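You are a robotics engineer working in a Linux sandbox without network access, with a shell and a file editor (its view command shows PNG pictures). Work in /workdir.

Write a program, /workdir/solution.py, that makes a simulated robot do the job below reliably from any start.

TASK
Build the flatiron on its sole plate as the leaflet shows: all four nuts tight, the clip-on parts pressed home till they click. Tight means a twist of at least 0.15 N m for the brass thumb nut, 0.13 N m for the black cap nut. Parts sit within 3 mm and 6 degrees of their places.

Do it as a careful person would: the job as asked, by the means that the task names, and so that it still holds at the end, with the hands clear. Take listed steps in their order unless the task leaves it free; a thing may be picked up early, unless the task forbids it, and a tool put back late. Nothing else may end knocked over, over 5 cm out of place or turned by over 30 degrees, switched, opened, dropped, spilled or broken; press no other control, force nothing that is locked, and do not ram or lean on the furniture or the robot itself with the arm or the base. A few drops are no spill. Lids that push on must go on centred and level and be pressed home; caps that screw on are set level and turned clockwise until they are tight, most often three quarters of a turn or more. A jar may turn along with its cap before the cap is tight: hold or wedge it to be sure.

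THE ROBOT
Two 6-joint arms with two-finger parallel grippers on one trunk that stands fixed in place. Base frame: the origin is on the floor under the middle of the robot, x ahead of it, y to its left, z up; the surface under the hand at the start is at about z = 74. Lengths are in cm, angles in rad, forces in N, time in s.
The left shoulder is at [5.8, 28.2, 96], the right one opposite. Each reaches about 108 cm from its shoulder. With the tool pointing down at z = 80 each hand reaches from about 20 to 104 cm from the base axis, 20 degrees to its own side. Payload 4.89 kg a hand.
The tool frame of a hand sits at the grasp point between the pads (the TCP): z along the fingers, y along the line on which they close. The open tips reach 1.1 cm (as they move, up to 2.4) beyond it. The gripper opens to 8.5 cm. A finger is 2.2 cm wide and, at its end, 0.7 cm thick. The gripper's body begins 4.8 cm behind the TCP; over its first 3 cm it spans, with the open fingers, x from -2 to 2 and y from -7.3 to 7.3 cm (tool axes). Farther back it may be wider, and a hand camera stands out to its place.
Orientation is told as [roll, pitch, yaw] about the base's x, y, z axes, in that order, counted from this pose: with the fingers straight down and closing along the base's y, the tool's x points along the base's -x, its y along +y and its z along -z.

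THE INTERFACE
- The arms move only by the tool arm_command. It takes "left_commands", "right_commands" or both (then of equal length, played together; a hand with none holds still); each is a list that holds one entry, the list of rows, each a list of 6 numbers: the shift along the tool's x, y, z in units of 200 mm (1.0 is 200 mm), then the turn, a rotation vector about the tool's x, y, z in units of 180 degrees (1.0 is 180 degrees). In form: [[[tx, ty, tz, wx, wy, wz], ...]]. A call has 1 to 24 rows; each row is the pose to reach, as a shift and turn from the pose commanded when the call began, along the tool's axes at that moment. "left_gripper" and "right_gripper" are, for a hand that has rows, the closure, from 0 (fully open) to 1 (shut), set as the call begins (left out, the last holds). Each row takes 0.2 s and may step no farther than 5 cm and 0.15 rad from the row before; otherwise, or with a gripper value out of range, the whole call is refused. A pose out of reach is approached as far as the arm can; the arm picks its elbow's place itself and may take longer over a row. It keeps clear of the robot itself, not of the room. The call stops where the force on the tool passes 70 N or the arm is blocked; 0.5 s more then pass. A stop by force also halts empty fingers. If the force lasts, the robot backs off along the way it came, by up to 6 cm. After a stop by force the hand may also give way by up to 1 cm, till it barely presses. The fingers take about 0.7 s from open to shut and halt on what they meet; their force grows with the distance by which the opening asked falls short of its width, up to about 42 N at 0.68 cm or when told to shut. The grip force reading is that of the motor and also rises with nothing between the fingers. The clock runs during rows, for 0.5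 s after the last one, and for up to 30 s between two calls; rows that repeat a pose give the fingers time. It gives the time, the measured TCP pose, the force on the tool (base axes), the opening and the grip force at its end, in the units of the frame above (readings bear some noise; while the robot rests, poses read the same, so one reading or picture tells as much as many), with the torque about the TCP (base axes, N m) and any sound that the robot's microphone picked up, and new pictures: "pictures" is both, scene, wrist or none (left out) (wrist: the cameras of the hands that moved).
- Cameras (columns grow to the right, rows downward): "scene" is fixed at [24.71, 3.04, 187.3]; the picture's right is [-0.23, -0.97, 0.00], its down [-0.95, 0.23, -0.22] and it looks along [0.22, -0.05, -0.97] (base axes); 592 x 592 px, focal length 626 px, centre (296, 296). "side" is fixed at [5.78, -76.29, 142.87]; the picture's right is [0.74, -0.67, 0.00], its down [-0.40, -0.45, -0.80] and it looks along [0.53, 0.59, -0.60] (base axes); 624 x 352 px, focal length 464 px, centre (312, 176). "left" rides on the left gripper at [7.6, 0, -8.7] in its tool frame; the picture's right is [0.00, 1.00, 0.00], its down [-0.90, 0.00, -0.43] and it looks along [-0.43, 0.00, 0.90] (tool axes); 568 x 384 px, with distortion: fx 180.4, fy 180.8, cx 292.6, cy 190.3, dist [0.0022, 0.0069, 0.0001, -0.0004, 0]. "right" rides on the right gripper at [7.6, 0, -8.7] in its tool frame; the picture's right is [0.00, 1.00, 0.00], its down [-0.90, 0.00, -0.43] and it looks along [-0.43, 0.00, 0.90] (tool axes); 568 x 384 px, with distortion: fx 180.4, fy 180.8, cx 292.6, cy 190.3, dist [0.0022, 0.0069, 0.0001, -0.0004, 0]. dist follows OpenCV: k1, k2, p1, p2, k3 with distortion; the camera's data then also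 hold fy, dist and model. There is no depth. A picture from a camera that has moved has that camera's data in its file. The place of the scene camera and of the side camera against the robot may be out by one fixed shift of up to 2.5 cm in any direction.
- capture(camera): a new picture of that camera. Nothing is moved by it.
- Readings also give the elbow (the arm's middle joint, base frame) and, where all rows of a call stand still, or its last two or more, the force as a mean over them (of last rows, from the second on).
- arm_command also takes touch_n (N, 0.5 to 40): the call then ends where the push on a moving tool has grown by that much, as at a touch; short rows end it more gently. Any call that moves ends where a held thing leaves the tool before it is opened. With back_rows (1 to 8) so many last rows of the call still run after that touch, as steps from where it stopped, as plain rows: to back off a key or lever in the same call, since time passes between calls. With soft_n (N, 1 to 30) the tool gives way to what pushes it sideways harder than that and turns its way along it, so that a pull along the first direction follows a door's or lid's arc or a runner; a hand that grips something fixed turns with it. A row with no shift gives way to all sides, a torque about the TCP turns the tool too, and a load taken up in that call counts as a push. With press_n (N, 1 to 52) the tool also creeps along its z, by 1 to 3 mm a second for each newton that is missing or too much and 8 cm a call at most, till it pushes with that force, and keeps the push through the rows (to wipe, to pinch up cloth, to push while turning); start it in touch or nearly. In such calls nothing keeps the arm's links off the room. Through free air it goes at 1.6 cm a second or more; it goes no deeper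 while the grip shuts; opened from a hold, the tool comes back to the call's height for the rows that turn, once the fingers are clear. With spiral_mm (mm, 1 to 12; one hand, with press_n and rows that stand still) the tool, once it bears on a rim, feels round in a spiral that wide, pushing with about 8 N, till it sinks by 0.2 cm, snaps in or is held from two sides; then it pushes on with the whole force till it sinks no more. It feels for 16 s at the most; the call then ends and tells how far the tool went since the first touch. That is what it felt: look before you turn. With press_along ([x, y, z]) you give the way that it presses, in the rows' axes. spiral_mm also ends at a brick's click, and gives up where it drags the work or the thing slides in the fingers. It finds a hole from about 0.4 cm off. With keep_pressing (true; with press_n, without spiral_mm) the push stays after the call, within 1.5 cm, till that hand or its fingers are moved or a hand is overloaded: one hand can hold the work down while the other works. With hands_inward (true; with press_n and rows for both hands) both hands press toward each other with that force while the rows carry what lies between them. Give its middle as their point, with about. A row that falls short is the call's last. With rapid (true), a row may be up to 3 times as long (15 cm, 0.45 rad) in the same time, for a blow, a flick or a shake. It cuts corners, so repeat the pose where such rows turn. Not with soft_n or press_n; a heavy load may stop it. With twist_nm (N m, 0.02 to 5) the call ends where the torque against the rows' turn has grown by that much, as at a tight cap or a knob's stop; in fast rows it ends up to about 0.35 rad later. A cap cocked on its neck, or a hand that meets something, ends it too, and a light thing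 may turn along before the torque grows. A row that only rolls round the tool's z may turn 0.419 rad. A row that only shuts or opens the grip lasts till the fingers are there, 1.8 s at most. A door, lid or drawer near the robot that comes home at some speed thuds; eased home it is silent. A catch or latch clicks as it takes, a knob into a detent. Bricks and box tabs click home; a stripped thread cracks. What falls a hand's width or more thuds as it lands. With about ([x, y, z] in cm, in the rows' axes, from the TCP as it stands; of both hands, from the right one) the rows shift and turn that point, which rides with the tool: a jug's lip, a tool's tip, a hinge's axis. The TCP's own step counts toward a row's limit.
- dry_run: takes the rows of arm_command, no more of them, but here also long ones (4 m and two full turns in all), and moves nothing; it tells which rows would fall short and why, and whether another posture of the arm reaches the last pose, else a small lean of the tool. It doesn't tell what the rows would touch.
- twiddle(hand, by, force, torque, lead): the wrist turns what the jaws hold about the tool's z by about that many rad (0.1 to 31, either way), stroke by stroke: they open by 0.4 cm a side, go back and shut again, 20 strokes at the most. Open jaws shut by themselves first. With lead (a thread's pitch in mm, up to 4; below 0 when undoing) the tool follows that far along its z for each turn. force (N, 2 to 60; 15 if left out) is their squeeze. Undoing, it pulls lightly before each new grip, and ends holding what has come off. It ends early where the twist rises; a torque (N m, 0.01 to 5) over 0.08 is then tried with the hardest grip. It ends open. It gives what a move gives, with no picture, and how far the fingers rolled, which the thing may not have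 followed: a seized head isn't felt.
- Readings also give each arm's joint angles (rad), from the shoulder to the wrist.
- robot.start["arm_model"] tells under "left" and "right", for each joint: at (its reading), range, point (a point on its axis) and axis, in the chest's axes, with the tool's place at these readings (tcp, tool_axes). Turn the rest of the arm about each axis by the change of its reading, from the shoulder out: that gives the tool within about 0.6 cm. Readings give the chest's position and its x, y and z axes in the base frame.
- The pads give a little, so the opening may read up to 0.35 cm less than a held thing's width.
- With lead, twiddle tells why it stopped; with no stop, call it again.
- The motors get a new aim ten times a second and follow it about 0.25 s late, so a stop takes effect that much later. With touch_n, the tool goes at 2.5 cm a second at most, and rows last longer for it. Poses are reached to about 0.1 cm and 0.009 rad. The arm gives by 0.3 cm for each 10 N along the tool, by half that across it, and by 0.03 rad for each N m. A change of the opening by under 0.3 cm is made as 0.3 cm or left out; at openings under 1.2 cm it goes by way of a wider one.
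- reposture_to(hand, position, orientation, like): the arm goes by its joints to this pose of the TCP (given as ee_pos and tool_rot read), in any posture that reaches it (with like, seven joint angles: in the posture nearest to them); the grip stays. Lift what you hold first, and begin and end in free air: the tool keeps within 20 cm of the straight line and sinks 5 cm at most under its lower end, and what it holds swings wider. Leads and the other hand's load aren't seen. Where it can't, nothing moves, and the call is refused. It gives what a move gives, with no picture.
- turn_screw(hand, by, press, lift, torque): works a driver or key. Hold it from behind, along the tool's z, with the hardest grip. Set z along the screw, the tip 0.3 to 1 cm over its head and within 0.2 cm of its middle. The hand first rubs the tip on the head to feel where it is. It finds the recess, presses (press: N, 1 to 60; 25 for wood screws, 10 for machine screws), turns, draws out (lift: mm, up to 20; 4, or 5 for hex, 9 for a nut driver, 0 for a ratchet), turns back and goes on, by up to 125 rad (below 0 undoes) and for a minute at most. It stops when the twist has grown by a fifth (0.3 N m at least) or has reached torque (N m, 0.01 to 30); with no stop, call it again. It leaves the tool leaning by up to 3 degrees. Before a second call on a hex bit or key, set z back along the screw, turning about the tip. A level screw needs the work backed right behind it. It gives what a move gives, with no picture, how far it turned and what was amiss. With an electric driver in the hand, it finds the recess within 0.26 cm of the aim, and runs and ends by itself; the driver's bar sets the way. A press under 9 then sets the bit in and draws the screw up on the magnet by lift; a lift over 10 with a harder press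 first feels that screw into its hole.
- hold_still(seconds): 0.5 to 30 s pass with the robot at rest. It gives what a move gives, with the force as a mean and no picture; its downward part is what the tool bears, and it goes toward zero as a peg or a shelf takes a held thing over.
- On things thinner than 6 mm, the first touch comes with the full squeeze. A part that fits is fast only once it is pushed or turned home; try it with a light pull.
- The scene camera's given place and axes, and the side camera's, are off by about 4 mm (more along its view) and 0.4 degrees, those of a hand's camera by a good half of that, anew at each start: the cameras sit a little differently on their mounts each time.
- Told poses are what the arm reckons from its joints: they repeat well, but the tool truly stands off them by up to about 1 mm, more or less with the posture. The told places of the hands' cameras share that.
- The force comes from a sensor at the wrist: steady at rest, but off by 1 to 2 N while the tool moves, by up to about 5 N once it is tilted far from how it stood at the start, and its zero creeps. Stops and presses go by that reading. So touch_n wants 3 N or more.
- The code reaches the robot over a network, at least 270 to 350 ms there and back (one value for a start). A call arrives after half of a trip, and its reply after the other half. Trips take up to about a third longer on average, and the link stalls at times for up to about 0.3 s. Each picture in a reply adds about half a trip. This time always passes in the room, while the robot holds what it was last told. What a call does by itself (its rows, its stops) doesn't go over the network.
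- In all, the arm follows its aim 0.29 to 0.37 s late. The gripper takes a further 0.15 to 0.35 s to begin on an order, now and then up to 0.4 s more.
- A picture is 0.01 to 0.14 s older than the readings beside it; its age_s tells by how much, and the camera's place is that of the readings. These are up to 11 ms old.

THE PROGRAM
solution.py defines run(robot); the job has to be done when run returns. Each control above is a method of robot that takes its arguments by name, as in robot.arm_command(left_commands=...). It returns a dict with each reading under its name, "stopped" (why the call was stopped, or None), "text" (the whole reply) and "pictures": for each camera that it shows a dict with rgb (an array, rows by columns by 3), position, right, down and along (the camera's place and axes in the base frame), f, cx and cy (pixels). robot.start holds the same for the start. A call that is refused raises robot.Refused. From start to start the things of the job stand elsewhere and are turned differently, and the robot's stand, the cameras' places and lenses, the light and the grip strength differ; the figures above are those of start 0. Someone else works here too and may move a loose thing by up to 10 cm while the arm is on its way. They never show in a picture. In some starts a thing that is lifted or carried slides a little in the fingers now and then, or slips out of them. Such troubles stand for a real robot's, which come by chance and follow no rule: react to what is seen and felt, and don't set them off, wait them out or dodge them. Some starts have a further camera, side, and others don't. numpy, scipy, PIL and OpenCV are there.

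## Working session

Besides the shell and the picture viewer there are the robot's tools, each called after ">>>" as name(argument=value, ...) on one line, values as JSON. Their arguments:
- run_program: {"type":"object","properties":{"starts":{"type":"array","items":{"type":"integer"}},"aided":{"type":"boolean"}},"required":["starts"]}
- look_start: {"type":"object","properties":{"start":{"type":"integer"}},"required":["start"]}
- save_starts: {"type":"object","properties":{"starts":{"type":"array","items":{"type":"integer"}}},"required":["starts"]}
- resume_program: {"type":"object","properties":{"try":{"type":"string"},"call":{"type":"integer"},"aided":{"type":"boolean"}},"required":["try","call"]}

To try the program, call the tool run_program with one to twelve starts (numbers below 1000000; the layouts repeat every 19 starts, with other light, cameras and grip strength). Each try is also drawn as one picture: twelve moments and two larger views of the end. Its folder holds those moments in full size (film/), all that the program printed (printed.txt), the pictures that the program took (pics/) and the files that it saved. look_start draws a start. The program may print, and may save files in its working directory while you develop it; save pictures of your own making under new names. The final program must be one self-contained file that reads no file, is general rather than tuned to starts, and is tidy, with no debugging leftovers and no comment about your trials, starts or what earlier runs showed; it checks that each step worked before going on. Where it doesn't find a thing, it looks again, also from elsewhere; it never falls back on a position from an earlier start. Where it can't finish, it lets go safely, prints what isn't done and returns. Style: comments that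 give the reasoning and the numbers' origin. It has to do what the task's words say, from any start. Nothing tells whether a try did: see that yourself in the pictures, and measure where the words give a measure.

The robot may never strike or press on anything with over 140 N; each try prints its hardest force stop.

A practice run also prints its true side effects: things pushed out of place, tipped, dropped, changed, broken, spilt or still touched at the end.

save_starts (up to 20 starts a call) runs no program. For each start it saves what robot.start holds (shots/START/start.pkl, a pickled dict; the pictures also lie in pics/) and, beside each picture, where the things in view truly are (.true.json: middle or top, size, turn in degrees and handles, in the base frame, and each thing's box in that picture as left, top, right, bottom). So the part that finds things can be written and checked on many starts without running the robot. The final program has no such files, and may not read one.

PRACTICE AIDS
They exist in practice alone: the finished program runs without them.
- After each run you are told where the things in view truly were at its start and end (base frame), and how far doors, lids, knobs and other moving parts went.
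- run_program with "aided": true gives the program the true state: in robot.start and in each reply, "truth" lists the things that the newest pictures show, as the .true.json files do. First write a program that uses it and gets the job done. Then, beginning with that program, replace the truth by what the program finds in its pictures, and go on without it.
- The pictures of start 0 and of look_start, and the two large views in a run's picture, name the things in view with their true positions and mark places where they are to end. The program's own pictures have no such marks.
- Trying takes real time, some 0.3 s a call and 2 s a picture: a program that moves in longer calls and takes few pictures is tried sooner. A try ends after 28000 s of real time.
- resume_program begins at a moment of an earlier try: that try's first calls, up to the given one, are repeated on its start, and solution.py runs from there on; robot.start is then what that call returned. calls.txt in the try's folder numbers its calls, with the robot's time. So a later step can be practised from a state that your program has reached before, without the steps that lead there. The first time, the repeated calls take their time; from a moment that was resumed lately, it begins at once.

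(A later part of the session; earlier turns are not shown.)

```bash
cd /workdir; cat src/c_view.py
```

```text
# ----------------------------------------------------------------------------
# Pictures, and fitting shapes to their edges
# ----------------------------------------------------------------------------

# Brightness and two colour differences. Colour counts double, as shadows change it less.
CHANNELS = np.array([[1 / 3, 1 / 3, 1 / 3], [2, -2, 0], [1, 1, -2]], np.float32)


# Colours are told as the logarithms of brightness, red over green and green over blue, each less
# that of the board's wood in the same picture, which takes out exposure and cast. For each paint:
# its top faces, its side faces, and the spread about them.
TONES = np.array([[1 / 3, 1 / 3, 1 / 3], [1, -1, 0], [0, 1, -1]], np.float32)
PAINTS = {
    'wood': ((0, 0, 0), (-0.5, 0, 0), (0.3, 0.04, 0.06)),
    'copper': ((0.0, 0.045, 0.16), (-0.3, 0.03, 0.12), (0.3, 0.03, 0.055)),
    'brass': ((-0.15, 0.05, 0.58), (-0.75, 0.18, 0.75), (0.42, 0.08, 0.17)),
    'black': ((-0.75, -0.21, -0.36), (-1.1, -0.1, -0.22), (0.23, 0.05, 0.06)),
    'dotted': ((-0.75, -0.21, -0.36), (-1.1, -0.1, -0.22), (0.27, 0.05, 0.06)),
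    'iron': ((-0.16, -0.21, -0.34), (-0.5, -0.18, -0.3), (0.16, 0.04, 0.05)),
    'slate': ((0, -0.23, -0.38), (-0.35, -0.21, -0.34), (0.16, 0.03, 0.04)),
    'steel': ((0.28, -0.21, -0.33), (0.5, -0.21, -0.33), (0.13, 0.035, 0.045)),
    'cream': ((0.56, -0.2, -0.28), (0.12, -0.165, -0.24), (0.14, 0.035, 0.05)),
    'china': ((0.72, -0.22, -0.33), (0.1, -0.15, -0.26), (0.11, 0.035, 0.05)),
    'orange': ((0, 0.36, 0.31), (-0.3, 0.36, 0.35), (0.2, 0.07, 0.12)),
    'red': ((-0.28, 0.9, -0.24), (-0.65, 0.85, -0.05), (0.25, 0.2, 0.11)),
    'green': ((-0.07, -0.76, 0), (-0.45, -0.72, 0.06), (0.25, 0.14, 0.08)),
    'blue': ((-0.16, -0.49, -0.74), (-0.6, -0.36, -0.66), (0.2, 0.08, 0.1)),
}
PATTERNS = {'copper': 9, 'dotted': 5}  # pixels of zigzag or white dot that have to be bridged


def lookup(image, uv):
    """The image's values at pixel positions given in an array of any shape."""
    size = uv.shape[:-1] + image.shape[2:]
    if not uv.size:
        return np.zeros(size)
    grid = uv.reshape(-1, uv.shape[-2], 2).astype(np.float32)
    return cv2.remap(image, grid, None, cv2.INTER_LINEAR, borderMode=cv2.BORDER_REPLICATE).reshape(size)


@functools.cache
def straightened(size, focal, centre, lens):
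    """For each pixel, where a camera without distortion would show it."""
    K = np.array([[focal[0], 0, centre[0]], [0, focal[1], centre[1]], [0, 0, 1]])
    pixels = np.indices(size, np.float32)[::-1].reshape(2, -1).T
    return cv2.undistortPoints(pixels[:, None], K, np.array(lens), P=K).reshape(*size, 2)


class View:
    """A picture with its camera's pose. `screens` are (shape, pose) pairs that may hide things."""

    def __init__(self, picture, camera, screens=()):
        self.rgb = np.asarray(picture['rgb'], np.float32)
        self.focal = np.array([picture['f'], picture.get('fy', picture['f'])])
        self.centre = np.array([picture['cx'], picture['cy']]) - 0.5
        self.lens = picture.get('dist', np.zeros(5))
        self.camera = camera
        self.screens = list(screens)
        self.tones = np.log(self.rgb + 8) @ TONES.T
        self.wood = self.find_wood()
        self.likenesses = {}

    def find_wood(self):
        """The board's tone: the commonest one among the pixels of a brownish hue."""
        tones = cv2.resize(self.tones, None, fx=0.2, fy=0.2, interpolation=cv2.INTER_AREA).reshape(-1, 3)
        wood = np.array([4.55, 0.26, 0.41], np.float32)
        for reach in (0.16, 0.08, 0.06):
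            near = (norm(tones[:, 1:] - wood[1:], axis=1) < reach) & (tones[:, 0] > 3.6)
            if near.sum() > 20:
                wood = np.median(tones[near], axis=0)
        return wood

    def behind(self, screens):
        """The same picture with more screens."""
        view = copy.copy(self)
        view.screens = self.screens + list(screens)
        return view

    def likeness(self, *paints):
        """A picture of how well each pixel goes with any of the paints, from 0 to 1."""
        for paint in set(paints) - set(self.likenesses):
            top, side, spread = np.array(PAINTS[paint], np.float32)
            misfits = (np.square(self.tones - (self.wood + tone)) @ spread ** -2 for tone in (top, side))
            like = np.maximum(*(w / (1 + m / 8) ** 2 for w, m in zip((1, 0.6), misfits)))
            self.likenesses[paint] = cv2.morphologyEx(like, cv2.MORPH_CLOSE, np.ones((PATTERNS.get(paint, 1),) * 2))
        return functools.reduce(np.maximum, (self.likenesses[paint] for paint in paints))

    @property
    def eye(self):
        return self.camera[:3, 3]

    def project(self, points):
        q = (points - self.eye) @ self.camera[:3, :3]
        xy = q[..., :2] / np.maximum(q[..., 2:], 0.1)
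        x, y = np.clip(xy[..., 0], -2, 2), np.clip(xy[..., 1], -2, 2)
        k1, k2, p1, p2, _ = self.lens
        r2 = np.minimum(x * x + y * y, 4)  # the lens model holds only within the picture
        skew = np.stack([2 * p1 * x * y + p2 * (r2 + 2 * x * x), p1 * (r2 + 2 * y * y) + 2 * p2 * x * y], -1)
        return (xy * (1 + k1 * r2 + k2 * r2 * r2)[..., None] + skew) * self.focal + self.centre

    def uncovered(self, shapes, grown=3):
        """A mask that is 0 where the screens and these further (shape, pose) pairs show."""
        mask = np.ones(self.rgb.shape[:2], np.float32)
        for shape, T in self.screens + list(shapes):
            for points in shape.pieces:
                points = carry(inv(self.camera) @ T, points)
                depth = points[:, 2]
                if depth.min() < 3:  # cut off what lies behind the camera
                    a, b = np.nonzero((depth < 3)[:, None] & (depth >= 3))
                    s = ((3 - depth[a]) / (depth[b] - depth[a]))[:, None]
                    points = np.vstack([points[depth >= 3], points[a] * (1 - s) + points[b] * s])
                if len(points):
                    pixels = points[:, :2] / points[:, 2:] * self.focal + self.centre
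                    cv2.fillConvexPoly(mask, cv2.convexHull(np.rint(pixels).astype(np.int32)), 0)
        mask = lookup(mask, straightened(mask.shape, *map(tuple, (self.focal, self.centre, self.lens))))
        return cv2.erode(mask, np.ones((grown, grown)))

    def sees(self, points, border=3):
        uv = self.project(points)
        ok = ((uv > border) & (uv < np.array(self.rgb.shape[1::-1]) - 1 - border)).all(1)
        for shape, T in self.screens:
            if ok.any():
                back = inv(T)
                ok[ok] = ~shape.hides(carry(back, points[ok]), carry(back, self.eye), 0.08)
        return ok


class Edges:
    """For each sample of a shape that shows in the views, the edge strength across it (half-pixel steps)."""

    def __init__(self, kind, T, views, reach):
        span = np.arange(-2 * reach - 4, 2 * reach + 5) / 2
        found = zip(*(self.read(kind, T, view, span) for view in views))
        self.index, self.outline, self.points, self.slope, self.length, profile, like = map(np.concatenate, found)
        change = profile[:, 4:] + profile[:, 3:-1] - profile[:, 1:-3] - profile[:, :-4]
        level = profile[:, :, 0].mean(1, keepdims=True) + 20
        sign = kind.shape.sign[self.index, None]
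        e = np.where(sign == 0, norm(change, axis=2), np.maximum(-sign * change[..., 0], 0)) / level / 2
        lo, mid, hi = e[:, :-2], e[:, 1:-1], e[:, 2:]
        self.offsets = span[3:-3] + 0.25 * np.clip((hi - lo) / np.maximum(2 * mid - lo - hi, 1e-6), -1, 1)
        # Grain and the board's figure stay below a contrast of about 0.12.
        self.clear = mid ** 2 / (mid ** 2 + 0.12 ** 2) * (mid >= lo) * (mid > hi)
        # An outline counts fully only with the part's own colour 1.5 pixels inside it.
        self.clear *= np.where(self.outline[:, None], np.minimum(0.25 + 1.8 * like[:, :-6], 1), 1)
        self.appeal = self.clear * mid ** 0.3

    @staticmethod
    def read(kind, T, view, span):
        """Index, outline flag, place, pixels outward per cm of shift, length and profiles of the samples."""
        shape = kind.shape
        i, outline = shape.seen_from(carry(inv(T), view.eye))
        points = carry(T, shape.points[i])
        ok = view.sees(points)
        i, outline, points = i[ok], outline[ok], points[ok]
        uv = view.project(points[:, None] + 0.01 * np.eye(4, 3, -1))
        slope = (uv[:, 1:] - uv[:, :1]) / 0.01
        along = np.einsum('ij,ijk->ik', shape.steps[i] @ T[:3, :3].T, slope)
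        length = np.minimum(norm(along, axis=1), 4.0)
        along = unit(along)
        across = along[:, ::-1] * [1, -1]
        slope = np.einsum('ijk,ik->ij', slope, across)
        side = np.where((slope * (shape.outward[i] @ T[:3, :3].T)).sum(1) < 0, -1, 1)[:, None]
        line = uv[:, :1] + span[:, None] * (side * across)[:, None]
        profile = lookup(view.rgb, line + np.multiply.outer([-1, 0, 1], along)[:, :, None]).mean(0) @ CHANNELS.T
        return i, outline, points, side * slope, length, profile, lookup(view.likeness(*kind.paints), line)

    def nearest(self, width, expected=0.0):
        """Offset (pixels) and clearness (0 to 1) of the best edge near where each sample is expected."""
        miss = (self.offsets - np.reshape(expected, (-1, 1))) / width
        best = np.argmax(self.appeal / (1 + miss ** 2), axis=1)
        rows = np.arange(len(best))
        return self.offsets[rows, best], self.clear[rows, best]

    def support(self):
        """How well the picture bears out each sample, from 0 to 1."""
        return (self.clear * np.exp(-(self.offsets / 0.9) ** 2)).max(1)

    def motion(self, centre, axes):
        """Pixels outward for each turn about the axes through the centre, and for each shift along them."""
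        return np.c_[np.cross(self.points - centre, self.slope) @ axes, self.slope @ axes]


# How far a fit may move a pose: three turns (rad), then three shifts (cm).
FREE = (0.5, 0.5, 0.5, 1, 1, 1)
FLAT = (1e-4, 1e-4, 0.5, 1, 1, 0.2)
LEVEL = (1e-4, 1e-4, 0.5, 1, 1, 1e-3)


def nudged(T, centre, axes, step):
    return pose(centre + axes @ step[3:], axes @ step[:3]) @ pose(-centre) @ T


def trust(miss, width):
    """Weight of a pixel of edge; stray edges get next to none."""
    return 1 / (1 + (2 * miss / width) ** 2) ** 2


def fit(kind, T, views, slack=FREE, reaches=(6, 3, 2), axes=np.eye(3)):
    """Moves the pose until the shape's edges lie on those in the views, searching ever closer."""
    stiffness = np.diag(1 / np.square(slack))
    moved = np.zeros(6)
    for reach in reaches:
        edges = Edges(kind, T, views, reach)
        centre = carry(T, kind.shape.middle)
        J = edges.motion(centre, axes)
        step = np.zeros(6)
        for width in reach * np.array([0.9, 0.65, 0.45]):
            offset, clear = edges.nearest(width, J @ step)
            weight = clear * edges.length * trust(offset - J @ step, width) / width
            step = np.linalg.solve(J.T @ (J * weight[:, None]) + stiffness, J.T @ (weight * offset) - stiffness @ moved)
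        T = nudged(T, centre, axes, step)
        moved += step
    return T


def slide(kind, T, views, far, reach=10):
    """Tries a grid of shifts and small turns and gives the pose under which most edges are met, and their share."""
    edges = Edges(kind, T, views, reach)
    if not edges.outline.any():
        return T, 0.0
    centre = carry(T, kind.shape.middle)
    some = slice(None, None, len(edges.index) // 150 + 1)
    shifts = np.linspace(-far, far, 9)
    turns = (-0.1, -0.05, 0, 0.05, 0.1) if kind.large else (0,)
    lifts = (-0.5, -0.25, 0, 0.25, 0.5) if len(views) > 1 else (0,)
    steps = np.stack(np.meshgrid(0, 0, turns, shifts, shifts, lifts), -1).reshape(-1, 6)
    near = cv2.dilate(edges.clear[some], np.ones((1, 3)))
    near = np.pad(cv2.blur(near, (3, 1)), ((0, 0), (1, 1)))
    columns = np.rint(2 * edges.motion(centre, np.eye(3))[some] @ steps.T).astype(int) + near.shape[1] // 2
    length = edges.length[some]
    met = length @ np.take_along_axis(near, np.clip(columns, 0, near.shape[1] - 1), 1) / length.sum()
    return nudged(T, centre, np.eye(3), steps[met.argmax()]), met.max()


def mark_contrast(kind, T, views):
    """For each view of a hole or screw, how much darker or yellower it is than the face round it."""
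    contrasts = []
    for view, (loop, normal, _) in itertools.product(views, kind.shape.marks):
        middle = loop.mean(0)
        inner, outer = (carry(T, middle + s * (loop - middle)) for s in (0.45, 1.5))
        if unit(view.eye - inner[0]) @ T[:3, :3] @ normal > 0.3 and view.sees(outer).all():
            tones = [np.median(lookup(view.tones, view.project(points)), axis=0) for points in (inner, outer)]
            contrasts.append((tones[1] - tones[0]) @ (1, 0, -1))
    return contrasts


def agreement(kind, T, views):
    """The share of the outline that the views bear out; holes and creases add to it or take from it."""
    edges = Edges(kind, T, views, 2)
    support, outline = edges.support(), edges.outline
    marks = kind.shape.sign[edges.index] != 0
    gain = np.where(outline, support, np.where(marks, support - 0.35, 0.5 * (support - 0.2)))
    return gain @ edges.length / (edges.length[outline].sum() + 3)
```

```bash
cd /workdir; cat src/d_find.py
```

```text
# ----------------------------------------------------------------------------
# Finding parts: silhouettes on a chart of colour likeness first, then edges
# ----------------------------------------------------------------------------

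class Thing:
    """A part where it was last seen."""

    def __init__(self, kind, T, score=1.0):
        self.kind, self.T, self.score = kind, T, score

    @property
    def centre(self):
        return carry(self.T, self.kind.shape.middle)

    @property
    def cloud(self):
        return carry(self.T, self.kind.shape.cloud)

    @property
    def screen(self):
        return self.kind.shape, self.T

    def distance(self, other):
        return self.kind.shape.distance(carry(inv(self.T), other.cloud)).min()

    def lies_on(self, other):
        """Whether this part would be lifted along with the other one."""
        if other is self or self.distance(other) > 0.6:
            return False
        cloud = carry(inv(self.T), other.cloud)
        inside = [self.kind.shape.distance(cloud + z * self.T[2, :3]) < -0.1 for z in (0, 0.6, 1.2, 1.8)]
        return np.any(inside, axis=0).sum() > 2 * inside[0].sum() + 3


class Ground:
    """The heights of what a part may rest on, in cells of 0.25 cm."""

    def __init__(self, board, things=()):
        self.board = board
        self.heights = np.full((480, 640), TABLE_TOP, np.float32)
        pieces = [carry(board, p) for p in BOARD.shape.pieces + FITTINGS.pieces]
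        for points in pieces:
            outline = cv2.convexHull(self.cells(points)[:, ::-1].astype(np.int32))
            cv2.fillConvexPoly(self.heights, outline, float(points[:, 2].max()))
        self.heights[:4 * 18] = 81  # the beam that bears the robot's arms
        if things:
            cloud = np.vstack([thing.cloud for thing in things])
            np.maximum.at(self.heights, tuple(self.cells(cloud).T), cloud[:, 2])
            self.heights = cv2.morphologyEx(self.heights, cv2.MORPH_CLOSE, np.ones((3, 3)))
        self.widened = {0: self.heights}

    def cells(self, points):
        return np.clip(np.rint(points[..., :2] * 4 + (0, 320)).astype(int), 0, (479, 639))

    def under(self, points, margin=0):
        """The greatest height within a margin of each point."""
        if margin not in self.widened:
            disc = cv2.getStructuringElement(cv2.MORPH_ELLIPSE, (int(8 * margin) + 1,) * 2)
            self.widened[margin] = cv2.dilate(self.heights, disc)
        cells = self.cells(points)
        return self.widened[margin][cells[..., 0], cells[..., 1]]

    def is_flat(self, points):
        return self.under(points, 0.5).max() - self.under(points).min() < 0.1

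    def overlap(self, points, margin=0):
        """How far the points would have to be lifted to be clear; below 0 if they are."""
        return (self.under(points, margin) - points[:, 2]).max()

    def headroom(self, points):
        """The lift that lets the points pass safely, also over a part 3.5 cm high that someone has moved."""
        return max(self.overlap(points, 2.0) + 1.5, BOARD_TOP + 4.2 - points[:, 2].min())

    def settle(self, shape, T, tips=(0.05, 0.1, 0.17, 0.25, 0.35, 0.48, 0.6)):
        """The pose in which the part comes to rest here: tipped whichever way lets its weight sink lowest."""
        turns = [(0, 0, 0)] + [(t * np.cos(a), t * np.sin(a), 0) for t in tips for a in np.arange(12) * PI / 6]
        turns = Rotation.from_rotvec(turns).as_matrix()
        centre = carry(T, shape.centroid)
        points = carry(T, shape.points[::len(shape.points) // 250 + 1]) - centre
        points = points @ turns.transpose(0, 2, 1) + centre
        lifts = (self.under(points) - points[..., 2]).max(1)
        best = np.argmin(lifts + 0.1 * np.arccos(np.minimum(turns[:, 2, 2], 1)))
        return pose(centre + lifts[best] * EZ, turns[best]) @ pose(-centre) @ T


def chart_step(kind):
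    return 0.4 if kind.large else 0.2


@functools.cache
def silhouettes(kind, rest):
    """For each heading of a part lying in that way: its turn, and per paint a kernel that weighs the
    silhouette against a rim about it."""
    shape, step, lying = kind.shape, chart_step(kind), kind.rests[rest]
    half = int(shape.radius / step) + 5
    standing = abs(lying[2, 2]) > 0.5
    count = 36 if kind.large else 24 if shape.radius > 1.5 else 12
    if standing:
        count = 1 if kind.spin == 0 or kind is DIAL else count // kind.spin
    found = []
    for k in range(count):
        turn = turned(z=k * 2 * PI / count / (max(kind.spin, 1) if standing else 1)) @ lying
        owner = np.zeros((8 * half + 4,) * 2, np.uint8)
        pieces = [carry(turn, points - shape.middle) for points in shape.pieces]
        for n in np.argsort([points[:, 2].max() for points in pieces]):
            cells = 4 * (pieces[n][:, 1::-1] / step + half) + 1.5
            cv2.fillConvexPoly(owner, cv2.convexHull(np.rint(cells).astype(np.int32)), min(int(n) + 1, len(kind.paints)))
        masks = [cv2.resize(np.float32(owner == n + 1), (2 * half + 1,) * 2, interpolation=cv2.INTER_AREA)
                 for n in range(len(kind.paints))]
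        kernels = []
        for mask in masks:
            rim = cv2.dilate(mask, cv2.getStructuringElement(cv2.MORPH_ELLIPSE, (7, 7))) - mask
            kernels.append((mask / mask.sum() - rim / rim.sum()) / len(masks))
        found.append((turn, kernels))
    return found


def standing_out(view, paint, board):
    """The likeness to a paint, less what the bare board or the table round it has anyway."""
    like = view.likeness(paint)
    grid = np.mgrid[-19.5:20:1.5, -46.5:47:1.5, 0:1].reshape(3, -1).T
    beyond = np.maximum(np.abs(grid[:, 0]) - 17, np.abs(grid[:, 1]) - 43)
    levels = []
    for points in (grid[beyond < 0], grid[beyond > 1.5]):
        points = carry(board, points)
        points = points[view.sees(points)]
        levels.append(np.median(lookup(like, view.project(points))) if len(points) > 5 else 0)
    off_board = view.uncovered([(BOARD.shape, board)], grown=1)
    return like - np.float32(levels[0] + (levels[1] - levels[0]) * off_board)


class Charts:
    """Lays the views' likeness to a kind's paints out flat, at the height of its top, and matches silhouettes."""

    def __init__(self, kind, views, ground, known):
        self.kind, self.views, self.ground = kind, views, ground
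        self.free = [np.pad(view.uncovered(known)[1:-1, 1:-1], 1) for view in views]
        self.images = [[standing_out(view, paint, ground.board) for paint in kind.paints] for view in views]

    def matches(self, rest, centre, half):
        """The cells about a centre, and one by one each silhouette's turn and its match at those cells."""
        kind, step = self.kind, chart_step(self.kind)
        border = len(silhouettes(kind, rest)[0][1][0]) // 2
        ticks = [c + step * np.arange(-n, n + 1) for c, n in zip(centre, np.int32(np.divide(half, step)) + border)]
        z = BOARD_TOP + max(np.ptp(carry(kind.rests[rest], kind.shape.corners)[:, 2]), 1.4) - 0.4
        cells = np.stack(np.meshgrid(*ticks, z, indexing='ij'), -1)[:, :, 0]
        raised = self.ground.under(cells) - BOARD_TOP
        cells[..., 2] += raised * (raised > 1)  # a part may have fallen on the iron
        total, weight = np.zeros((len(kind.paints), *cells.shape[:2]), np.float32), np.zeros(cells.shape[:2], np.float32)
        for view, free, images in zip(self.views, self.free, self.images):
            # Steep views count most, as they depend least on the height.
            height = view.eye[2] - z
            near = tuple(slice(*np.searchsorted(t, (e - 1.2 * height, e + 1.2 * height))) for t, e in zip(ticks, view.eye))
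            uv = view.project(cells[near])
            seen = lookup(free, uv) * (height ** 2 / np.square(cells[near] - view.eye).sum(-1)) ** 2
            total[:, *near] += [seen * lookup(image, uv) for image in images]
            weight[near] += seen
        charts = total / np.maximum(weight, 0.25)
        inner = (slice(border, -border),) * 2
        return cells[inner], ((turn, sum(cv2.filter2D(c, -1, k) for c, k in zip(charts, kernels))[inner])
                              for turn, kernels in silhouettes(kind, rest))

    def peaks(self, centre, half, count):
        """The places where some silhouette matches best, each with how well."""
        best = 0
        for rest in range(len(self.kind.rests)):
            cells, matches = self.matches(rest, centre, half)
            best = functools.reduce(np.maximum, (match for _, match in matches), best)
        places = []
        while len(places) < count and best.max() > 0.06:
            place = cells[np.unravel_index(best.argmax(), best.shape)][:2]
            places.append((place, best.max()))
            best[norm(cells[..., :2] - place, axis=2) < min(self.kind.shape.radius + 0.6, 4)] = 0
        return places


def nearest_views(views, point, count=3):
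    showing = [view for view in views if view.sees(point[None], 10)[0]] or views
    return sorted(showing, key=lambda view: norm(view.eye - point))[:count]


def about_middle(kind, T, turn):
    return T @ pose(kind.shape.middle) @ turn @ pose(-kind.shape.middle)


def dial_turned(T, views):
    """The dial's pose turned so that its dots lie on the white ones seen, and how clearly they show."""
    angles = np.arange(180) * PI / 90
    circle = carry(T, np.c_[1.25 * np.cos(angles), 1.25 * np.sin(angles), np.full(180, 1.3)])
    if not any((view.eye - circle[0]) @ T[:3, 2] > 0 for view in views):
        return T, 0.0
    light = sum(lookup(view.tones[..., 0], view.project(circle)) * view.sees(circle) for view in views) / len(views)
    dots = sum(np.abs(wrapped(angles + 0.56 * k)) < (0.1 + k / 60) / 1.25 for k in range(10))
    match = [np.roll(dots - dots.mean(), k) @ light / dots.sum() for k in range(180)]
    return T @ turned(z=angles[np.argmax(match)]), max(match)


def first_guesses(charts, place, views):
    """Poses on the ground near a place whose silhouettes match: the best few, and the best for each way to lie."""
    kind, ground = charts.kind, charts.ground
    found = []
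    for rest in range(len(kind.rests)):
        cells, matches = charts.matches(rest, place, (1.7, 1.7) if kind.large else (0.7, 0.7))
        starts = []
        # The silhouette of a squat part says little about its heading, so all are tried.
        for turn, match in sorted(matches, key=lambda m: -m[1].max())[:4 if kind.shape.radius > 1.3 else 12]:
            T = pose(cells[np.unravel_index(match.argmax(), match.shape)]) @ turn @ pose(-kind.shape.middle)
            starts.append(ground.settle(kind.shape, T))
            if gap(T, starts[-1])[1] > 0.15:
                starts.append(ground.settle(kind.shape, T, tips=()))
        slid = sorted((slide(kind, T, views, 0.8 if kind.large else 0.5) for T in starts), key=lambda s: -s[1])
        found += [(T, share + (k == 0)) for k, (T, share) in enumerate(slid)]
    return [T for T, _ in sorted(found, key=lambda f: -f[1])[:7]]


def identify(charts, place, known, guess=None):
    """The part's best pose near a place. One view gives no height, so then it keeps to the ground.

    With an earlier guess to be checked, the search is thorough: it also tries other tilts and heights.
    """
    kind, ground, views = charts.kind, charts.ground, nearest_views(charts.views, np.r_[place, SOLE_TOP])
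    views = [view.behind((shape, T) for shape, T in known
                         if shape in (COVER.shape, HANDLE.shape, PRESSURE_PLATE.shape, DECK.shape, HEATER.shape)
                         and norm(T[:2, 3] - place) < 18) for view in views]

    def fitted(T, reaches=(5, 3, 2)):
        flat = ground.is_flat(carry(T, kind.shape.corners)) and gap(spun(kind, T), levelled(kind, T))[1] < 0.06
        slack = (0.05, 0.05, 0.5, 1, 1, 0.01) if len(views) < 2 else FLAT if flat else FREE
        T = fit(kind, T, views, slack, reaches)
        return Thing(kind, T, agreement(kind, T, views))

    def merit(thing):
        # True holes and screws have a contrast of 0.3 to 1.4, plain faces one of less than 0.2.
        contrasts = mark_contrast(kind, thing.T, views) if kind.two_faced and kind is not DIAL else []
        return thing.score + sum(np.clip(contrast - 0.2, -0.1, 0.1) for contrast in contrasts)

    def right_way_up(thing):
        """Turned over, a part may have much the same silhouette: only holes, screws or dots tell."""
        twins = [thing.T, about_middle(kind, thing.T, UPSIDE_DOWN)]
        if kind is DIAL:
            top, clear = max((dial_turned(T, views) for T in twins), key=lambda found: found[1])
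            return fitted(top if clear > 0.1 else min(twins, key=lambda T: T[2, 2]), (3, 2))
        return max(thing, fitted(twins[1], (3, 2)), key=merit) if kind.two_faced else thing

    things = [fitted(T) for T in first_guesses(charts, place, views)]
    best = max(things, key=lambda thing: thing.score)
    if guess is None:
        return trued(right_way_up(best), views, ground)
    tilt = 0.12 if kind.large else 0.45
    steps = np.diag([tilt, tilt, 0.5 * tilt, 0.4, 0.4, 0.5])
    others = [nudged(best.T, best.centre, np.eye(3), step) for step in (*steps, *-steps)]
    things += map(fitted, [guess] + others + first_guesses(charts, best.centre[:2], views))
    return trued(max(map(right_way_up, things), key=merit), views, ground)


def spun(kind, T):
    """A round part turned about its own axis until its y is level."""
    if kind is FUSE:
        return T @ turned(x=np.arctan2(-T[2, 1], T[2, 2]))
    return T if kind.spin else T @ turned(z=heading(T[2]))


def levelled(kind, T):
    """The nearest pose in which the part would lie on a level top."""
    T = spun(kind, T)
    up = max((T[:3, :3] @ (rest @ twin)[2, :3] for rest in kind.rests for twin in kind.twins), key=lambda v: v[2])
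    tilt = unit(np.cross(up, EZ)) * np.arccos(min(up[2], 1))
    return nudged(T, carry(T, kind.shape.middle), np.eye(3), np.r_[tilt, 0, 0, 0])


def trued(thing, views, ground):
    """The thing laid exactly level, unless the views tell of a tilt; on flat ground they must do so clearly."""
    kind = thing.kind
    free = spun(kind, fit(kind, thing.T, views, FREE, (3, 2)) if len(views) > 1 else thing.T)
    level = fit(kind, levelled(kind, thing.T), views, FLAT, (3, 2))
    free, level = (Thing(kind, T, agreement(kind, T, views)) for T in (free, level))
    share = 0.75 if ground.is_flat(level.cloud) else 0.92 if gap(free.T, level.T)[1] < 0.28 else 1.1
    thing = level if level.score > share * free.score else free
    thing.T = shifted(thing.T, max(0, ground.under(thing.cloud).min() - thing.cloud[:, 2].min()) * EZ)
    return thing


def locate(kind, views, centre, half, ground, known, count):
    """Candidates for a part within half (x, y) of a centre, best first. Known things are left out."""
    charts = Charts(kind, views, ground, known)
    places = charts.peaks(centre, half, count)
    found = [(identify(charts, place, known), match) for k, (place, match) in enumerate(places)
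             if match > 0.45 * places[0][1] or k < count - 2]
    return [thing for thing, match in sorted(found, key=lambda f: -f[0].score * f[1] ** 0.5)]


def find_all(kinds, views, ground, fixed, mistakes):
    """One thing for each entry of kinds, as far as they show on the board or on the table round it.

    Large parts go first, and clear cases before doubtful ones; what is found no longer counts for
    the rest, so that no nut is found in the dial and no terminal block in the handle. Decoys, places
    where a part was sought in vain, and the iron's top are left out until all else has failed.
    """
    things = []
    for large, least in itertools.product((True, False), (0.6, 0.35, 0.25)):
        for kind in dict.fromkeys(kinds):
            wanted = kinds.count(kind) - sum(thing.kind is kind for thing in things)
            if kind.large != large or not wanted:
                continue
            if least > 0.3:
                known = [thing.screen for thing in things + fixed + [m for m in mistakes if m.kind is kind]]
                known += [(shape, ground.board) for shape in (BEYOND, DECOYS.get(kind)) if shape]
            else:
                known = [thing.screen for thing in things + fixed if large or not thing.kind.large]
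            found = locate(kind, views, ground.board[:2, 3] + (1, 2), (24, 50), ground, known, wanted + 3)
            things += [thing for thing in found[:wanted] if thing.score > least]
    return things


def find_sheet(views, images, corner, across, up, xs, ys):
    """The place and heading at which a flat rectangle's rim is brightest inside against outside, or None."""
    size = norm(across), norm(up)
    u, v = np.mgrid[-1.5:size[0] + 2:1.5, -1.5:size[1] + 2:1.5].reshape(2, -1) - 0.01
    depth = np.minimum(np.minimum(u, size[0] - u), np.minimum(v, size[1] - v))
    points = corner + np.outer(u, unit(across)) + np.outer(v, unit(up))
    bands = points[(depth > 0.7) & (depth < 3)][::3], points[depth < -0.7][::3]
    places = np.stack(np.meshgrid(xs, ys, 0), -1).reshape(-1, 1, 3)
    free = [np.pad(view.uncovered([], 9)[1:-1, 1:-1], 1) for view in views]
    layers = [np.dstack([image * mask, mask]) for image, mask in zip(images, free)]

    def brightness(points):
        total = sum(lookup(layer, view.project(points)) for view, layer in zip(views, layers))
        return (total[..., 0] / np.maximum(total[..., 1], 1)).mean(1)

    best, found = 0.1, None
    for yaw in np.arange(-0.24, 0.25, 0.06):
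        inside, outside = (brightness(places + carry(turned(z=yaw), band)) for band in bands)
        match = inside - outside
        if match.max() > best:
            best, found = match.max(), pose(places[match.argmax(), 0], (0, 0, yaw))
    return found


def find_board(views):
    images = [view.likeness('wood') for view in views]
    T = find_sheet(views, images, np.array([-17, -43, BOARD_TOP]), 34 * EX, 86 * EY, range(40, 85), range(-30, 31, 2))
    return None if T is None else fit(BOARD, shifted(T, BOARD_TOP * EZ), views, LEVEL, (8, 5, 3, 2))


def find_leaflet(views, board):
    """The leaflet is the patch of thin dark lines behind the board. Unseen, it is taken to stand close by."""
    images = []
    for view in views:
        lines = cv2.morphologyEx(view.tones[..., 0].copy(), cv2.MORPH_BLACKHAT, np.ones((5, 5)))
        lines *= view.uncovered([(BOARD.shape, shifted(board, (2.5, 0, 0)))], 9)
        images.append(cv2.morphologyEx(np.minimum(lines / 0.15, 1) ** 2, cv2.MORPH_CLOSE, np.ones((15, 15))))
    T = find_sheet(views, images, np.array([0.4, -20.5, TABLE_TOP + 0.8]), 41 * EY, np.array([12.7, 0, 25]),
                   board[0, 3] + np.arange(17, 36), board[1, 3] + np.arange(-30, 31, 2))
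    return shifted(board, (20, 0, TABLE_TOP - BOARD_TOP)) if T is None else shifted(T, TABLE_TOP * EZ)
```

```bash
cd /workdir; cat src/e_arm.py src/f_bench.py
```

```text
# ----------------------------------------------------------------------------
# The arms
# ----------------------------------------------------------------------------

class Trouble(Exception):
    """Something did not go as planned; the step may be tried again."""


DOWN = np.diag([-1.0, 1, -1, 1])  # the tool with its fingers straight down, closing along y
WIDEST = 8.5


def tip(width):
    """How far the finger tips reach beyond the TCP. They swing on links of 5.67 cm (fitted to touches)."""
    return np.sqrt(5.67 ** 2 - (width / 2 - 0.55) ** 2) - 3.23


@functools.cache
def fingers(width):
    """Pad, finger and linkage of both sides at an opening, in the tool's frame."""
    h, end = width / 2, tip(width)
    link = ((h, end - 3.9), (h + 1.35, end - 3.9), (h + 3.3, end - 4.6), (max(h + 3.3, 6), -9), (0.4, -9), (0.4, -4.8))
    side = [box((-1.1, 1.1), (h, h + 0.7), (end - 0.8, end)),
            box((-1.1, 1.1), (h, h + 1.35), (end - 3.9, end - 0.75)),
            np.array([(x, y, z) for y, z in link for x in (-1.9, 1.9)])]
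    return Shape(side + [points * (1, -1, 1) for points in side])


# Palm, body, camera, the bracket opposite it and the wrist, each with about half a centimetre to spare.
HAND = Shape([box((-2.3, 2.3), (-4.2, 4.2), (-10, -4.6)), lathe([(4.3, -9.5), (4.3, -18)], sides=12),
              box((3, 10.4), (-3, 3), (-13, -7.8)), box((-6.1, -3), (-2.4, 2.4), (-13.4, -7.9)),
              lathe([(5, -17), (8, -25), (8, -36)], sides=12)])


@functools.cache
def gripper_cloud(width):
    if width != round(width, 1):
        return gripper_cloud(round(width, 1))
    cloud = fingers(width).cloud
    return np.vstack([cloud[cloud[:, 2] > -4], cloud[::5], HAND.corners, HAND.cloud[::12]])


def levelled_hand(T):
    """The turn of the tool with its fingers straight down that is nearest to T."""
    return turned(z=heading(T[:, 1]) - PI / 2) @ DOWN


def camera_pose(picture):
    axes = np.c_[picture['right'], picture['down'], picture['along']]
    return pose(picture['position'], Rotation.from_matrix(axes).as_matrix())


class Chain:
    """The kinematics of one arm, to choose among poses before moving."""

    REAL = [0, 1, 3, 4, 5, 6]  # the third of the seven joints that are told does not move

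    def __init__(self, model, chest):
        self.home = np.array(model['at'])[self.REAL]
        self.lowest, self.highest = np.array(model['range'])[self.REAL].T
        # Folded any farther at the elbow or the wrist, the arm would meet itself (found with dry_run).
        self.highest[2:4] = np.minimum(self.highest[2:4], (2.76, 4.65))
        self.points = np.array(model['point'])[self.REAL] + chest
        self.axes = unit(np.array(model['axis'])[self.REAL])
        self.tool = pose(np.add(model['tcp'], chest), Rotation.from_matrix(np.transpose(model['tool_axes'])).as_matrix())

    def forward(self, joints):
        """The tool's pose, and each joint's axis and a point on it."""
        R, t, axes, points = np.eye(3), np.zeros(3), [], []
        for angle, axis, point in zip(joints - self.home, self.axes, self.points):
            axes.append(R @ axis)
            points.append(R @ point + t)
            R = R @ cv2.Rodrigues(angle * axis)[0]
            t = points[-1] - R @ point
        return pose(t, R) @ self.tool, np.array(axes), np.array(points)

    def solve(self, goal, spare=0.15):
        """Joint angles for a pose, in the posture that the arm starts in, or None if that is near a limit."""
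        joints = self.home.copy()
        for _ in range(30):
            T, axes, points = self.forward(joints)
            miss = np.r_[goal[:3, 3] - T[:3, 3], 30 * np.cross(T[:3, 2], goal[:3, 2])]
            if norm(miss) < 0.02:
                break
            swing = axes - np.outer(axes @ T[:3, 2], T[:3, 2])
            J = np.c_[np.cross(axes, T[:3, 3] - points), 30 * swing].T[:, :5]
            step = np.linalg.solve(J.T @ J + np.eye(5), J.T @ miss)
            joints[:5] += step / max(1, np.abs(step).max() / 0.4)
        else:
            return None
        joints[5] = wrapped(joints[5] + np.sign(axes[5] @ T[:3, 2]) * heading(T[:3, :3].T @ goal[:3, 0]))
        within = (joints > self.lowest + spare) & (joints < self.highest - spare)
        # With the elbow or the wrist nearly straight, small moves of the tool need large ones of the joints.
        return joints if within.all() and joints[2] > 0.35 and np.sin(joints[4]) > 0.4 else None


class Arm:
    def __init__(self, robot, side):
        self.robot, self.side = robot, side
        self.sign = 1 if side == 'left' else -1
        self.chain = Chain(robot.start['arm_model'][side], robot.start['chest position'])
        self.read(robot.start)
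        self.aim = self.tool
        self.mount = inv(self.tool) @ camera_pose(robot.start['pictures'][side])
        self.calibrated = False
        self.held = None  # a Thing whose pose is given in the tool's frame
        self.held_width = 0.0
        self.clicked = False
        self.parking = pose((40, 66 * self.sign, 106)) @ DOWN  # beyond the end of the board

    def read(self, reply):
        self.reply = reply
        turn = Rotation.from_euler('xyz', reply[f'{self.side}_tool_rot']).as_matrix()
        self.tool = pose(reply[f'{self.side}_ee_pos'], turn) @ DOWN
        self.width = reply[f'{self.side}_gripper_width']
        self.force = np.array(reply[f'{self.side}_wrist_force'])

    def call(self, control, **arguments):
        try:
            self.read(getattr(self.robot, control)(**arguments))
        except self.robot.Refused as refusal:
            raise Trouble(f'{control} was refused: {refusal}') from refusal
        self.aim = self.tool
        self.clicked |= any(sound in (self.reply.get('heard') or '') for sound in ('snap', 'click'))
        if self.held and self.width < self.held_width - 0.7:
            name, self.held = self.held.kind.name, None
            raise Trouble(f'the {name} slipped out of the fingers')

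    def rows(self, poses):
        return {f'{self.side}_commands': [[[*(D[:3, 3] / 20), *(rotvec(D) / PI)] for D in inv(self.aim) @ poses]]}

    def send(self, poses, **options):
        """One call. The aim is carried on, as the reading lags it by the drives' play, unless the call cut it short."""
        self.call('arm_command', **self.rows(poses), **options)
        if not self.reply['stopped'] and 'press_n' not in options:
            self.aim = poses[-1]

    def follow(self, poses, **options):
        """Goes through poses in free air."""
        while poses:
            # A call takes 24 rows, and its rotation vectors must stay well below half a turn.
            count = next((k + 1 for k, T in enumerate(poses[:24]) if gap(self.aim, T)[1] > 1.7), 24)
            self.send(poses[:count], **options)
            poses = poses[count:]
            if self.reply['stopped']:
                raise Trouble(f'the {self.side} arm was stopped: {self.reply["stopped"]}')
        if gap(self.tool, self.aim)[0] > 1.5:
            self.aim = self.tool
            raise Trouble(f'the {self.side} arm fell short')

    @staticmethod
    def line(A, B, step=4.0):
        distance, angle = gap(A, B)
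        count = int(max(distance / step, angle / 0.12)) + 1
        return [between(A, B, (k + 1) / count) for k in range(count)]

    def move(self, goal, step=4.0):
        self.follow(self.line(self.aim, goal, step) + [goal])

    def settle(self, goal):
        """Goes to a pose nearby and makes up for the half millimetre of play in the drives."""
        self.move(goal, 1.0)
        for _ in range(2):
            if gap(self.tool, goal)[0] > 0.025:
                self.send([shifted(self.aim, goal[:3, 3] - self.tool[:3, 3])])

    def touch(self, goal, step=0.4, force=5.0):
        """Goes slowly toward a pose; tells whether it met something on the way."""
        self.send(self.line(self.aim, goal, max(step, gap(self.aim, goal)[0] / 23)), touch_n=force)
        return bool(self.reply['stopped'])

    def press(self, force, **options):
        """Pushes straight down, whichever way the hand leans, and eases off again.

        Stretched out over the board, the arm gives by 0.04 cm for each newton upward and by half that
        sideways, so its aim ends that far from the tool.
        """
        self.send([self.aim] * 15, press_n=force, press_along=list(-self.aim[2, :3]), **options)
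        if not self.reply['stopped']:
            self.aim = shifted(self.tool, -self.force * (0.02, 0.02, 0.042))
            self.send([self.tool] * 2)

    def open(self, width):
        self.send([self.aim], **{f'{self.side}_gripper': float(np.clip(1 - width / WIDEST, 0, 1))})

    def close_on(self, width):
        """Shuts the fingers with their full force; tells whether they met something of that width."""
        self.open(max(width - 1.2, 0))
        self.held_width = self.width
        return abs(self.width - width) < 0.45

    def lift(self, height):
        """Straight up, gently at first."""
        self.follow([shifted(self.aim, z * EZ) for z in (0.2, 0.5, *range(1, height + 1), height)])

    def let_go(self, opening):
        self.held = None
        self.open(opening)
        self.lift(5)
        self.rest()

    def rest(self, **options):
        """Waits till the hand stands still. If it is farther from its aim than by play, contact has shifted that."""
        self.send([self.aim], **options)
        if (np.array(gap(self.tool, self.aim)) > (0.15, 0.012)).any():
            log('resync', (self.tool - self.aim)[:3, 3], gap(self.tool, self.aim)[1])  #DEV
            self.aim = self.tool

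    @property
    def parked(self):
        return gap(self.aim, self.parking)[0] < 1

    @property
    def cloud(self):
        """Points on the hand and on what it holds."""
        return np.vstack([gripper_cloud(self.width)] + ([self.held.cloud] if self.held else []))

    def sweep(self, goal):
        """Poses on a straight line to the goal, turning as the joints would, so that no limit is crossed."""
        start, end = self.chain.solve(self.aim, -0.1), self.chain.solve(goal, 0.03)
        if end is None:
            raise Trouble(f'a pose is out of the {self.side} arm\'s reach')
        if start is None:
            start = np.array(self.reply[f'{self.side}_joint angles'])[Chain.REAL]
        count = int(gap(self.aim, goal)[0] / 4 + np.abs(end - start).sum() / 0.06) + 2
        return [pose((1 - s) * self.aim[:3, 3] + s * goal[:3, 3], self.chain.forward(start + s * (end - start))[0][:3, :3])
                for s in np.linspace(0, 1, count)[:-1]] + [goal]

    def travel(self, goal, ground):
        """Straight up as far as needed to pass over everything, across, and straight down to the goal."""
        path = self.sweep(goal)
        cloud = self.cloud[::4]
        top = max(T[2, 3] + ground.headroom(carry(T, cloud)) for T in path)
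        heights = np.linspace(max(top, self.aim[2, 3]), max(top, goal[2, 3]), len(path))
        path = [shifted(T, (z - T[2, 3]) * EZ) for T, z in zip(path, heights)]
        # Rows may be 5 cm and 0.15 rad long, three times that when rapid, which is for an empty hand.
        limits = np.array((4.8, 0.125) if self.held else (10, 0.36))
        across = path[:1]
        for T, following in zip(path[1:], path[2:]):
            if (gap(across[-1], following) > limits).any():
                across.append(T)
        # The arm follows late and would cut the corners, so it dwells on them.
        up = self.line(self.aim, path[0]) + [path[0]] if top > self.aim[2, 3] + 0.1 else []
        down = [path[-1]] + self.line(path[-1], goal) if top > goal[2, 3] + 0.1 else []
        self.follow(up + across[1:] + [path[-1]] + down + [goal], rapid=not self.held)

    def look(self, past_load=True):
        """A picture from the hand, once it has come to rest."""
        self.rest(pictures='wrist')
        screens = [(fingers(round(self.width, 1)), self.tool)]
        if self.held and past_load:
            screens.append((self.held.kind.shape, self.tool @ self.held.T))
        view = View(self.reply['pictures'][self.side], self.tool @ self.mount, screens)
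        view.tool = self.tool
        return view

    def facing(self, point, turn, distance, aside=0.0, ahead=0.0):
        """The tool's pose from which a point shows that far off, in the middle of what the fingers leave free."""
        return pose(point) @ turn @ pose(-self.mount[:3, 3] - distance * np.array([-0.12 - ahead, aside, 1]))


# ----------------------------------------------------------------------------
# What is known of the bench
# ----------------------------------------------------------------------------

def calibrate(arm, thing, views):
    """Fits the camera's mount and a thing's pose together; the told mount is off by a few mm."""
    stiffness = np.diag(1 / np.square([0.1] * 3 + [1] * 3 + [0.01] * 3 + [0.3] * 3))
    T, moved = thing.T, np.zeros(12)
    for reach, width in ((8, 6), (8, 5), (6, 4), (5, 3), (4, 2), (3, 1.5), (3, 1.2), (3, 1.2)):
        H, g = stiffness.copy(), -stiffness @ moved
        for view in views:
            view.camera = view.tool @ arm.mount
            edges = Edges(thing.kind, T, [view], reach)
            offset, clear = edges.nearest(width)
            weight = clear * edges.length * trust(offset, width) / width
            J = np.c_[edges.motion(T[:3, 3], np.eye(3)), -edges.motion(view.eye, view.camera[:3, :3])]
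            H += J.T @ (J * weight[:, None])
            g += J.T @ (weight * offset)
        step = np.linalg.solve(H, g)
        T = nudged(T, T[:3, 3], np.eye(3), step[:6])
        arm.mount = arm.mount @ pose(step[9:], step[6:9])
        moved += step
    for view in views:
        view.camera = view.tool @ arm.mount
    thing.T = T


class Bench:
    def __init__(self, robot):
        self.left, self.right = self.arms = Arm(robot, 'left'), Arm(robot, 'right')
        self.board = self.leaflet = None
        self.built = []  # the sole plate and what is on it
        self.loose = []
        self.mistakes = []  # things that a close look did not bear out
        self.surveys = 0

    @property
    def iron(self):
        return self.built[0].T

    @property
    def fixed(self):
        return self.built + [Thing(STUDS, self.iron), self.leaflet]

    def ground(self, *without):
        return Ground(self.board, [thing for thing in self.fixed + self.loose if thing not in without])

    def other(self, arm):
        return self.right if arm is self.left else self.left

    def park(self, arm):
        if not arm.parked and self.board is not None:
            arm.travel(arm.parking, self.ground())

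    def take_turn(self, arm):
        self.park(self.other(arm))

    def arms_for(self, point):
        """Both arms, the nearer one first."""
        return self.arms if point[1] > self.board[1, 3] else self.arms[::-1]

    def look_from(self, arm, poses):
        """Views from those poses that are in reach, or from as far above them as the things below need."""
        ground, views = self.ground(), []
        for T in poses:
            T = shifted(T, max(0, ground.headroom(carry(T, arm.cloud))) * EZ)
            if arm.chain.solve(T) is not None:
                arm.travel(T, ground)
                views.append(arm.look())
        return views

    def find_board(self):
        """Looks down from 40 cm, where each camera takes in half of the table, and from farther out if need be."""
        views = []
        for x in (66, 48, 80):
            for arm in self.arms:
                T = pose((x, 26 * arm.sign, 114)) @ DOWN
                arm.move(T) if self.board is None else arm.travel(T, self.ground())
                views.append(arm.look())
            board = find_board(views) if len(views) > 2 else None
            if board is not None:
                keep('overview', views)  #DEV
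                self.built = self.built or [Thing(SOLE, board @ SOLE_ON_BOARD)]
                self.place_board(board)
                self.leaflet = Thing(LEAFLET, find_leaflet(views, board))
                return
        raise Trouble('the board is not to be seen')

    def place_board(self, board):
        """If someone has moved the board, what is on it has gone along."""
        by = board @ SOLE_ON_BOARD @ inv(self.iron)
        for thing in self.built + self.loose * bool(gap(by @ self.iron, self.iron)[0] > 0.7):
            thing.T = by @ thing.T
        self.board = board

    def sweep(self, arm):
        """Four views from 20 cm up that cover the arm's half of the board and the table round it.

        Each survey takes them from other places, so that what was hidden or in shadow shows.
        """
        self.take_turn(arm)
        offset = (0, -3, 3)[self.surveys % 3]
        places = [(x + offset, arm.sign * (y - offset), 19) for x, y in ((-5, 12), (13, 12), (13, 34), (-5, 34))]
        return self.look_from(arm, [self.board @ pose(place) @ DOWN for place in places])

    def find_loose(self, kinds, views):
        self.place_board(fit(BOARD, self.board, views, LEVEL, (6, 4, 2)))
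        self.loose = find_all(kinds, views, Ground(self.board, self.built), self.fixed, self.mistakes)
        keep('survey', views, self.board, self.iron, self.leaflet.T, self.loose)  #DEV
        log('survey', agreement(BOARD, self.board, views), self.board[:2, 3], [(t.kind.name, round(float(t.score), 2)) for t in self.loose])  #DEV

    def calibrate(self, arm):
        """Views the clearest plate on the arm's side with the hand turned and tilted in several ways."""
        self.take_turn(arm)
        plates = [thing for thing in self.loose if thing.kind in (INSULATOR, DECK, PRESSURE_PLATE)]
        if not plates:
            raise Trouble('no plate is to be seen')
        thing = max(plates, key=lambda thing: thing.score + (self.arms_for(thing.centre)[0] is arm))
        ways = ((0, 0.45, 0, 0), (0, 0, 0.45, 0), (0, -0.45, 0, 0), (-1.4, 0, 0, 0.3),
                (-2.4, 0, 0, -0.3), (0, 0, 0, 0), (1.4, 0, 0, -0.3), (2.4, 0, 0, 0.3))
        views = self.look_from(arm, [arm.facing(thing.centre, turned(z=-yaw * arm.sign) @ DOWN @ turned(roll, pitch),
                                                17, aside) for yaw, roll, pitch, aside in ways])
        views = [view.behind(other.screen for other in self.loose if other is not thing) for view in views]
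        keep(f'calib_{arm.side}', views, arm.mount, thing)  #DEV
        told = arm.mount
        calibrate(arm, thing, views)
        scores = [agreement(thing.kind, thing.T, [view]) for view in views]
        log('calibrated', arm.side, thing.kind.name, (inv(told) @ arm.mount)[:3, 3], rotvec(inv(told) @ arm.mount), np.array(scores))  #DEV
        if len(views) < 6 or sorted(scores)[1] < 0.5 * thing.score:
            arm.mount = told
            raise Trouble(f'the views of the {thing.kind.name} do not agree')
        arm.calibrated = True

    def survey(self, kinds):
        """Finds the board and the loose parts, and at first calibrates the cameras on the way."""
        self.find_board()
        views = {arm: self.sweep(arm) for arm in self.arms}
        self.surveys += 1
        if not all(arm.calibrated for arm in self.arms):
            self.find_loose([kind for kind in kinds if kind.large], sum(views.values(), []))
            for arm in self.arms[::-1]:
                if not arm.calibrated:
                    self.calibrate(arm)
                    for view in views[arm]:
                        view.camera = view.tool @ arm.mount
        self.find_loose(kinds, sum(views.values(), []))

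    def inspect(self, arm, thing):
        """Makes sure of a loose part and its pose from three close views, which take in both of its ends."""
        self.take_turn(arm)
        kind, T = thing.kind, thing.T
        axis = T[:3, 0] if kind.large else T[:3, 2] if abs(T[2, 2]) < 0.7 else EY
        turn = turned(z=wrapped(2 * heading(axis) - PI) / 2) @ DOWN
        views = self.look_from(arm, [arm.facing(thing.centre, turn, 16 if kind.large else 13, aside, ahead)
                                     for aside, ahead in ((0.65, 0), (0, 0.3), (-0.65, 0))])
        if len(views) < 2:
            raise Trouble(f'the {kind.name} is out of reach')
        loose = [other.screen for other in self.loose if other is not thing]
        charts = Charts(kind, views, self.ground(thing), loose)
        found = identify(charts, thing.centre[:2], loose + [other.screen for other in self.built], T)
        keep(f'inspect_{kind.name}', views, found, T)  #DEV
        log('inspect', kind.name, found.score, 'was', thing.score, 'moved', norm(found.centre - thing.centre), found.centre, 'tilt', np.degrees(np.arccos(found.T[2, 2].clip(-1, 1))))  #DEV
        if found.score < max(0.25, 0.5 * thing.score):
            self.mistakes.append(thing)
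            raise Trouble(f'the {kind.name} is not where it was')
        thing.T, thing.score = found.T, found.score

    def views_of(self, arm, thing, turn):
        """Two views of the whole of a part on the iron, from either side, with the hand turned as it works there."""
        distance = max(13, 1.12 * np.ptp(thing.cloud @ turn[:3, 0]))
        top = np.r_[thing.centre[:2], thing.cloud[:, 2].max() - 1]
        views = self.look_from(arm, [arm.facing(top, turn, distance, aside) for aside in (0.5, -0.5)])
        if len(views) < 2:
            raise Trouble('the iron is out of reach')
        return views

    def measure(self, thing, views):
        """A part of the iron as the views show it; what was fitted after it may hide it."""
        later = self.built[self.built.index(thing) + 1:]
        views = [view.behind(other.screen for other in later) for view in views]
        T = fit(thing.kind, thing.T, views, FLAT, (5, 3, 2))
        return Thing(thing.kind, T, agreement(thing.kind, T, views))
```

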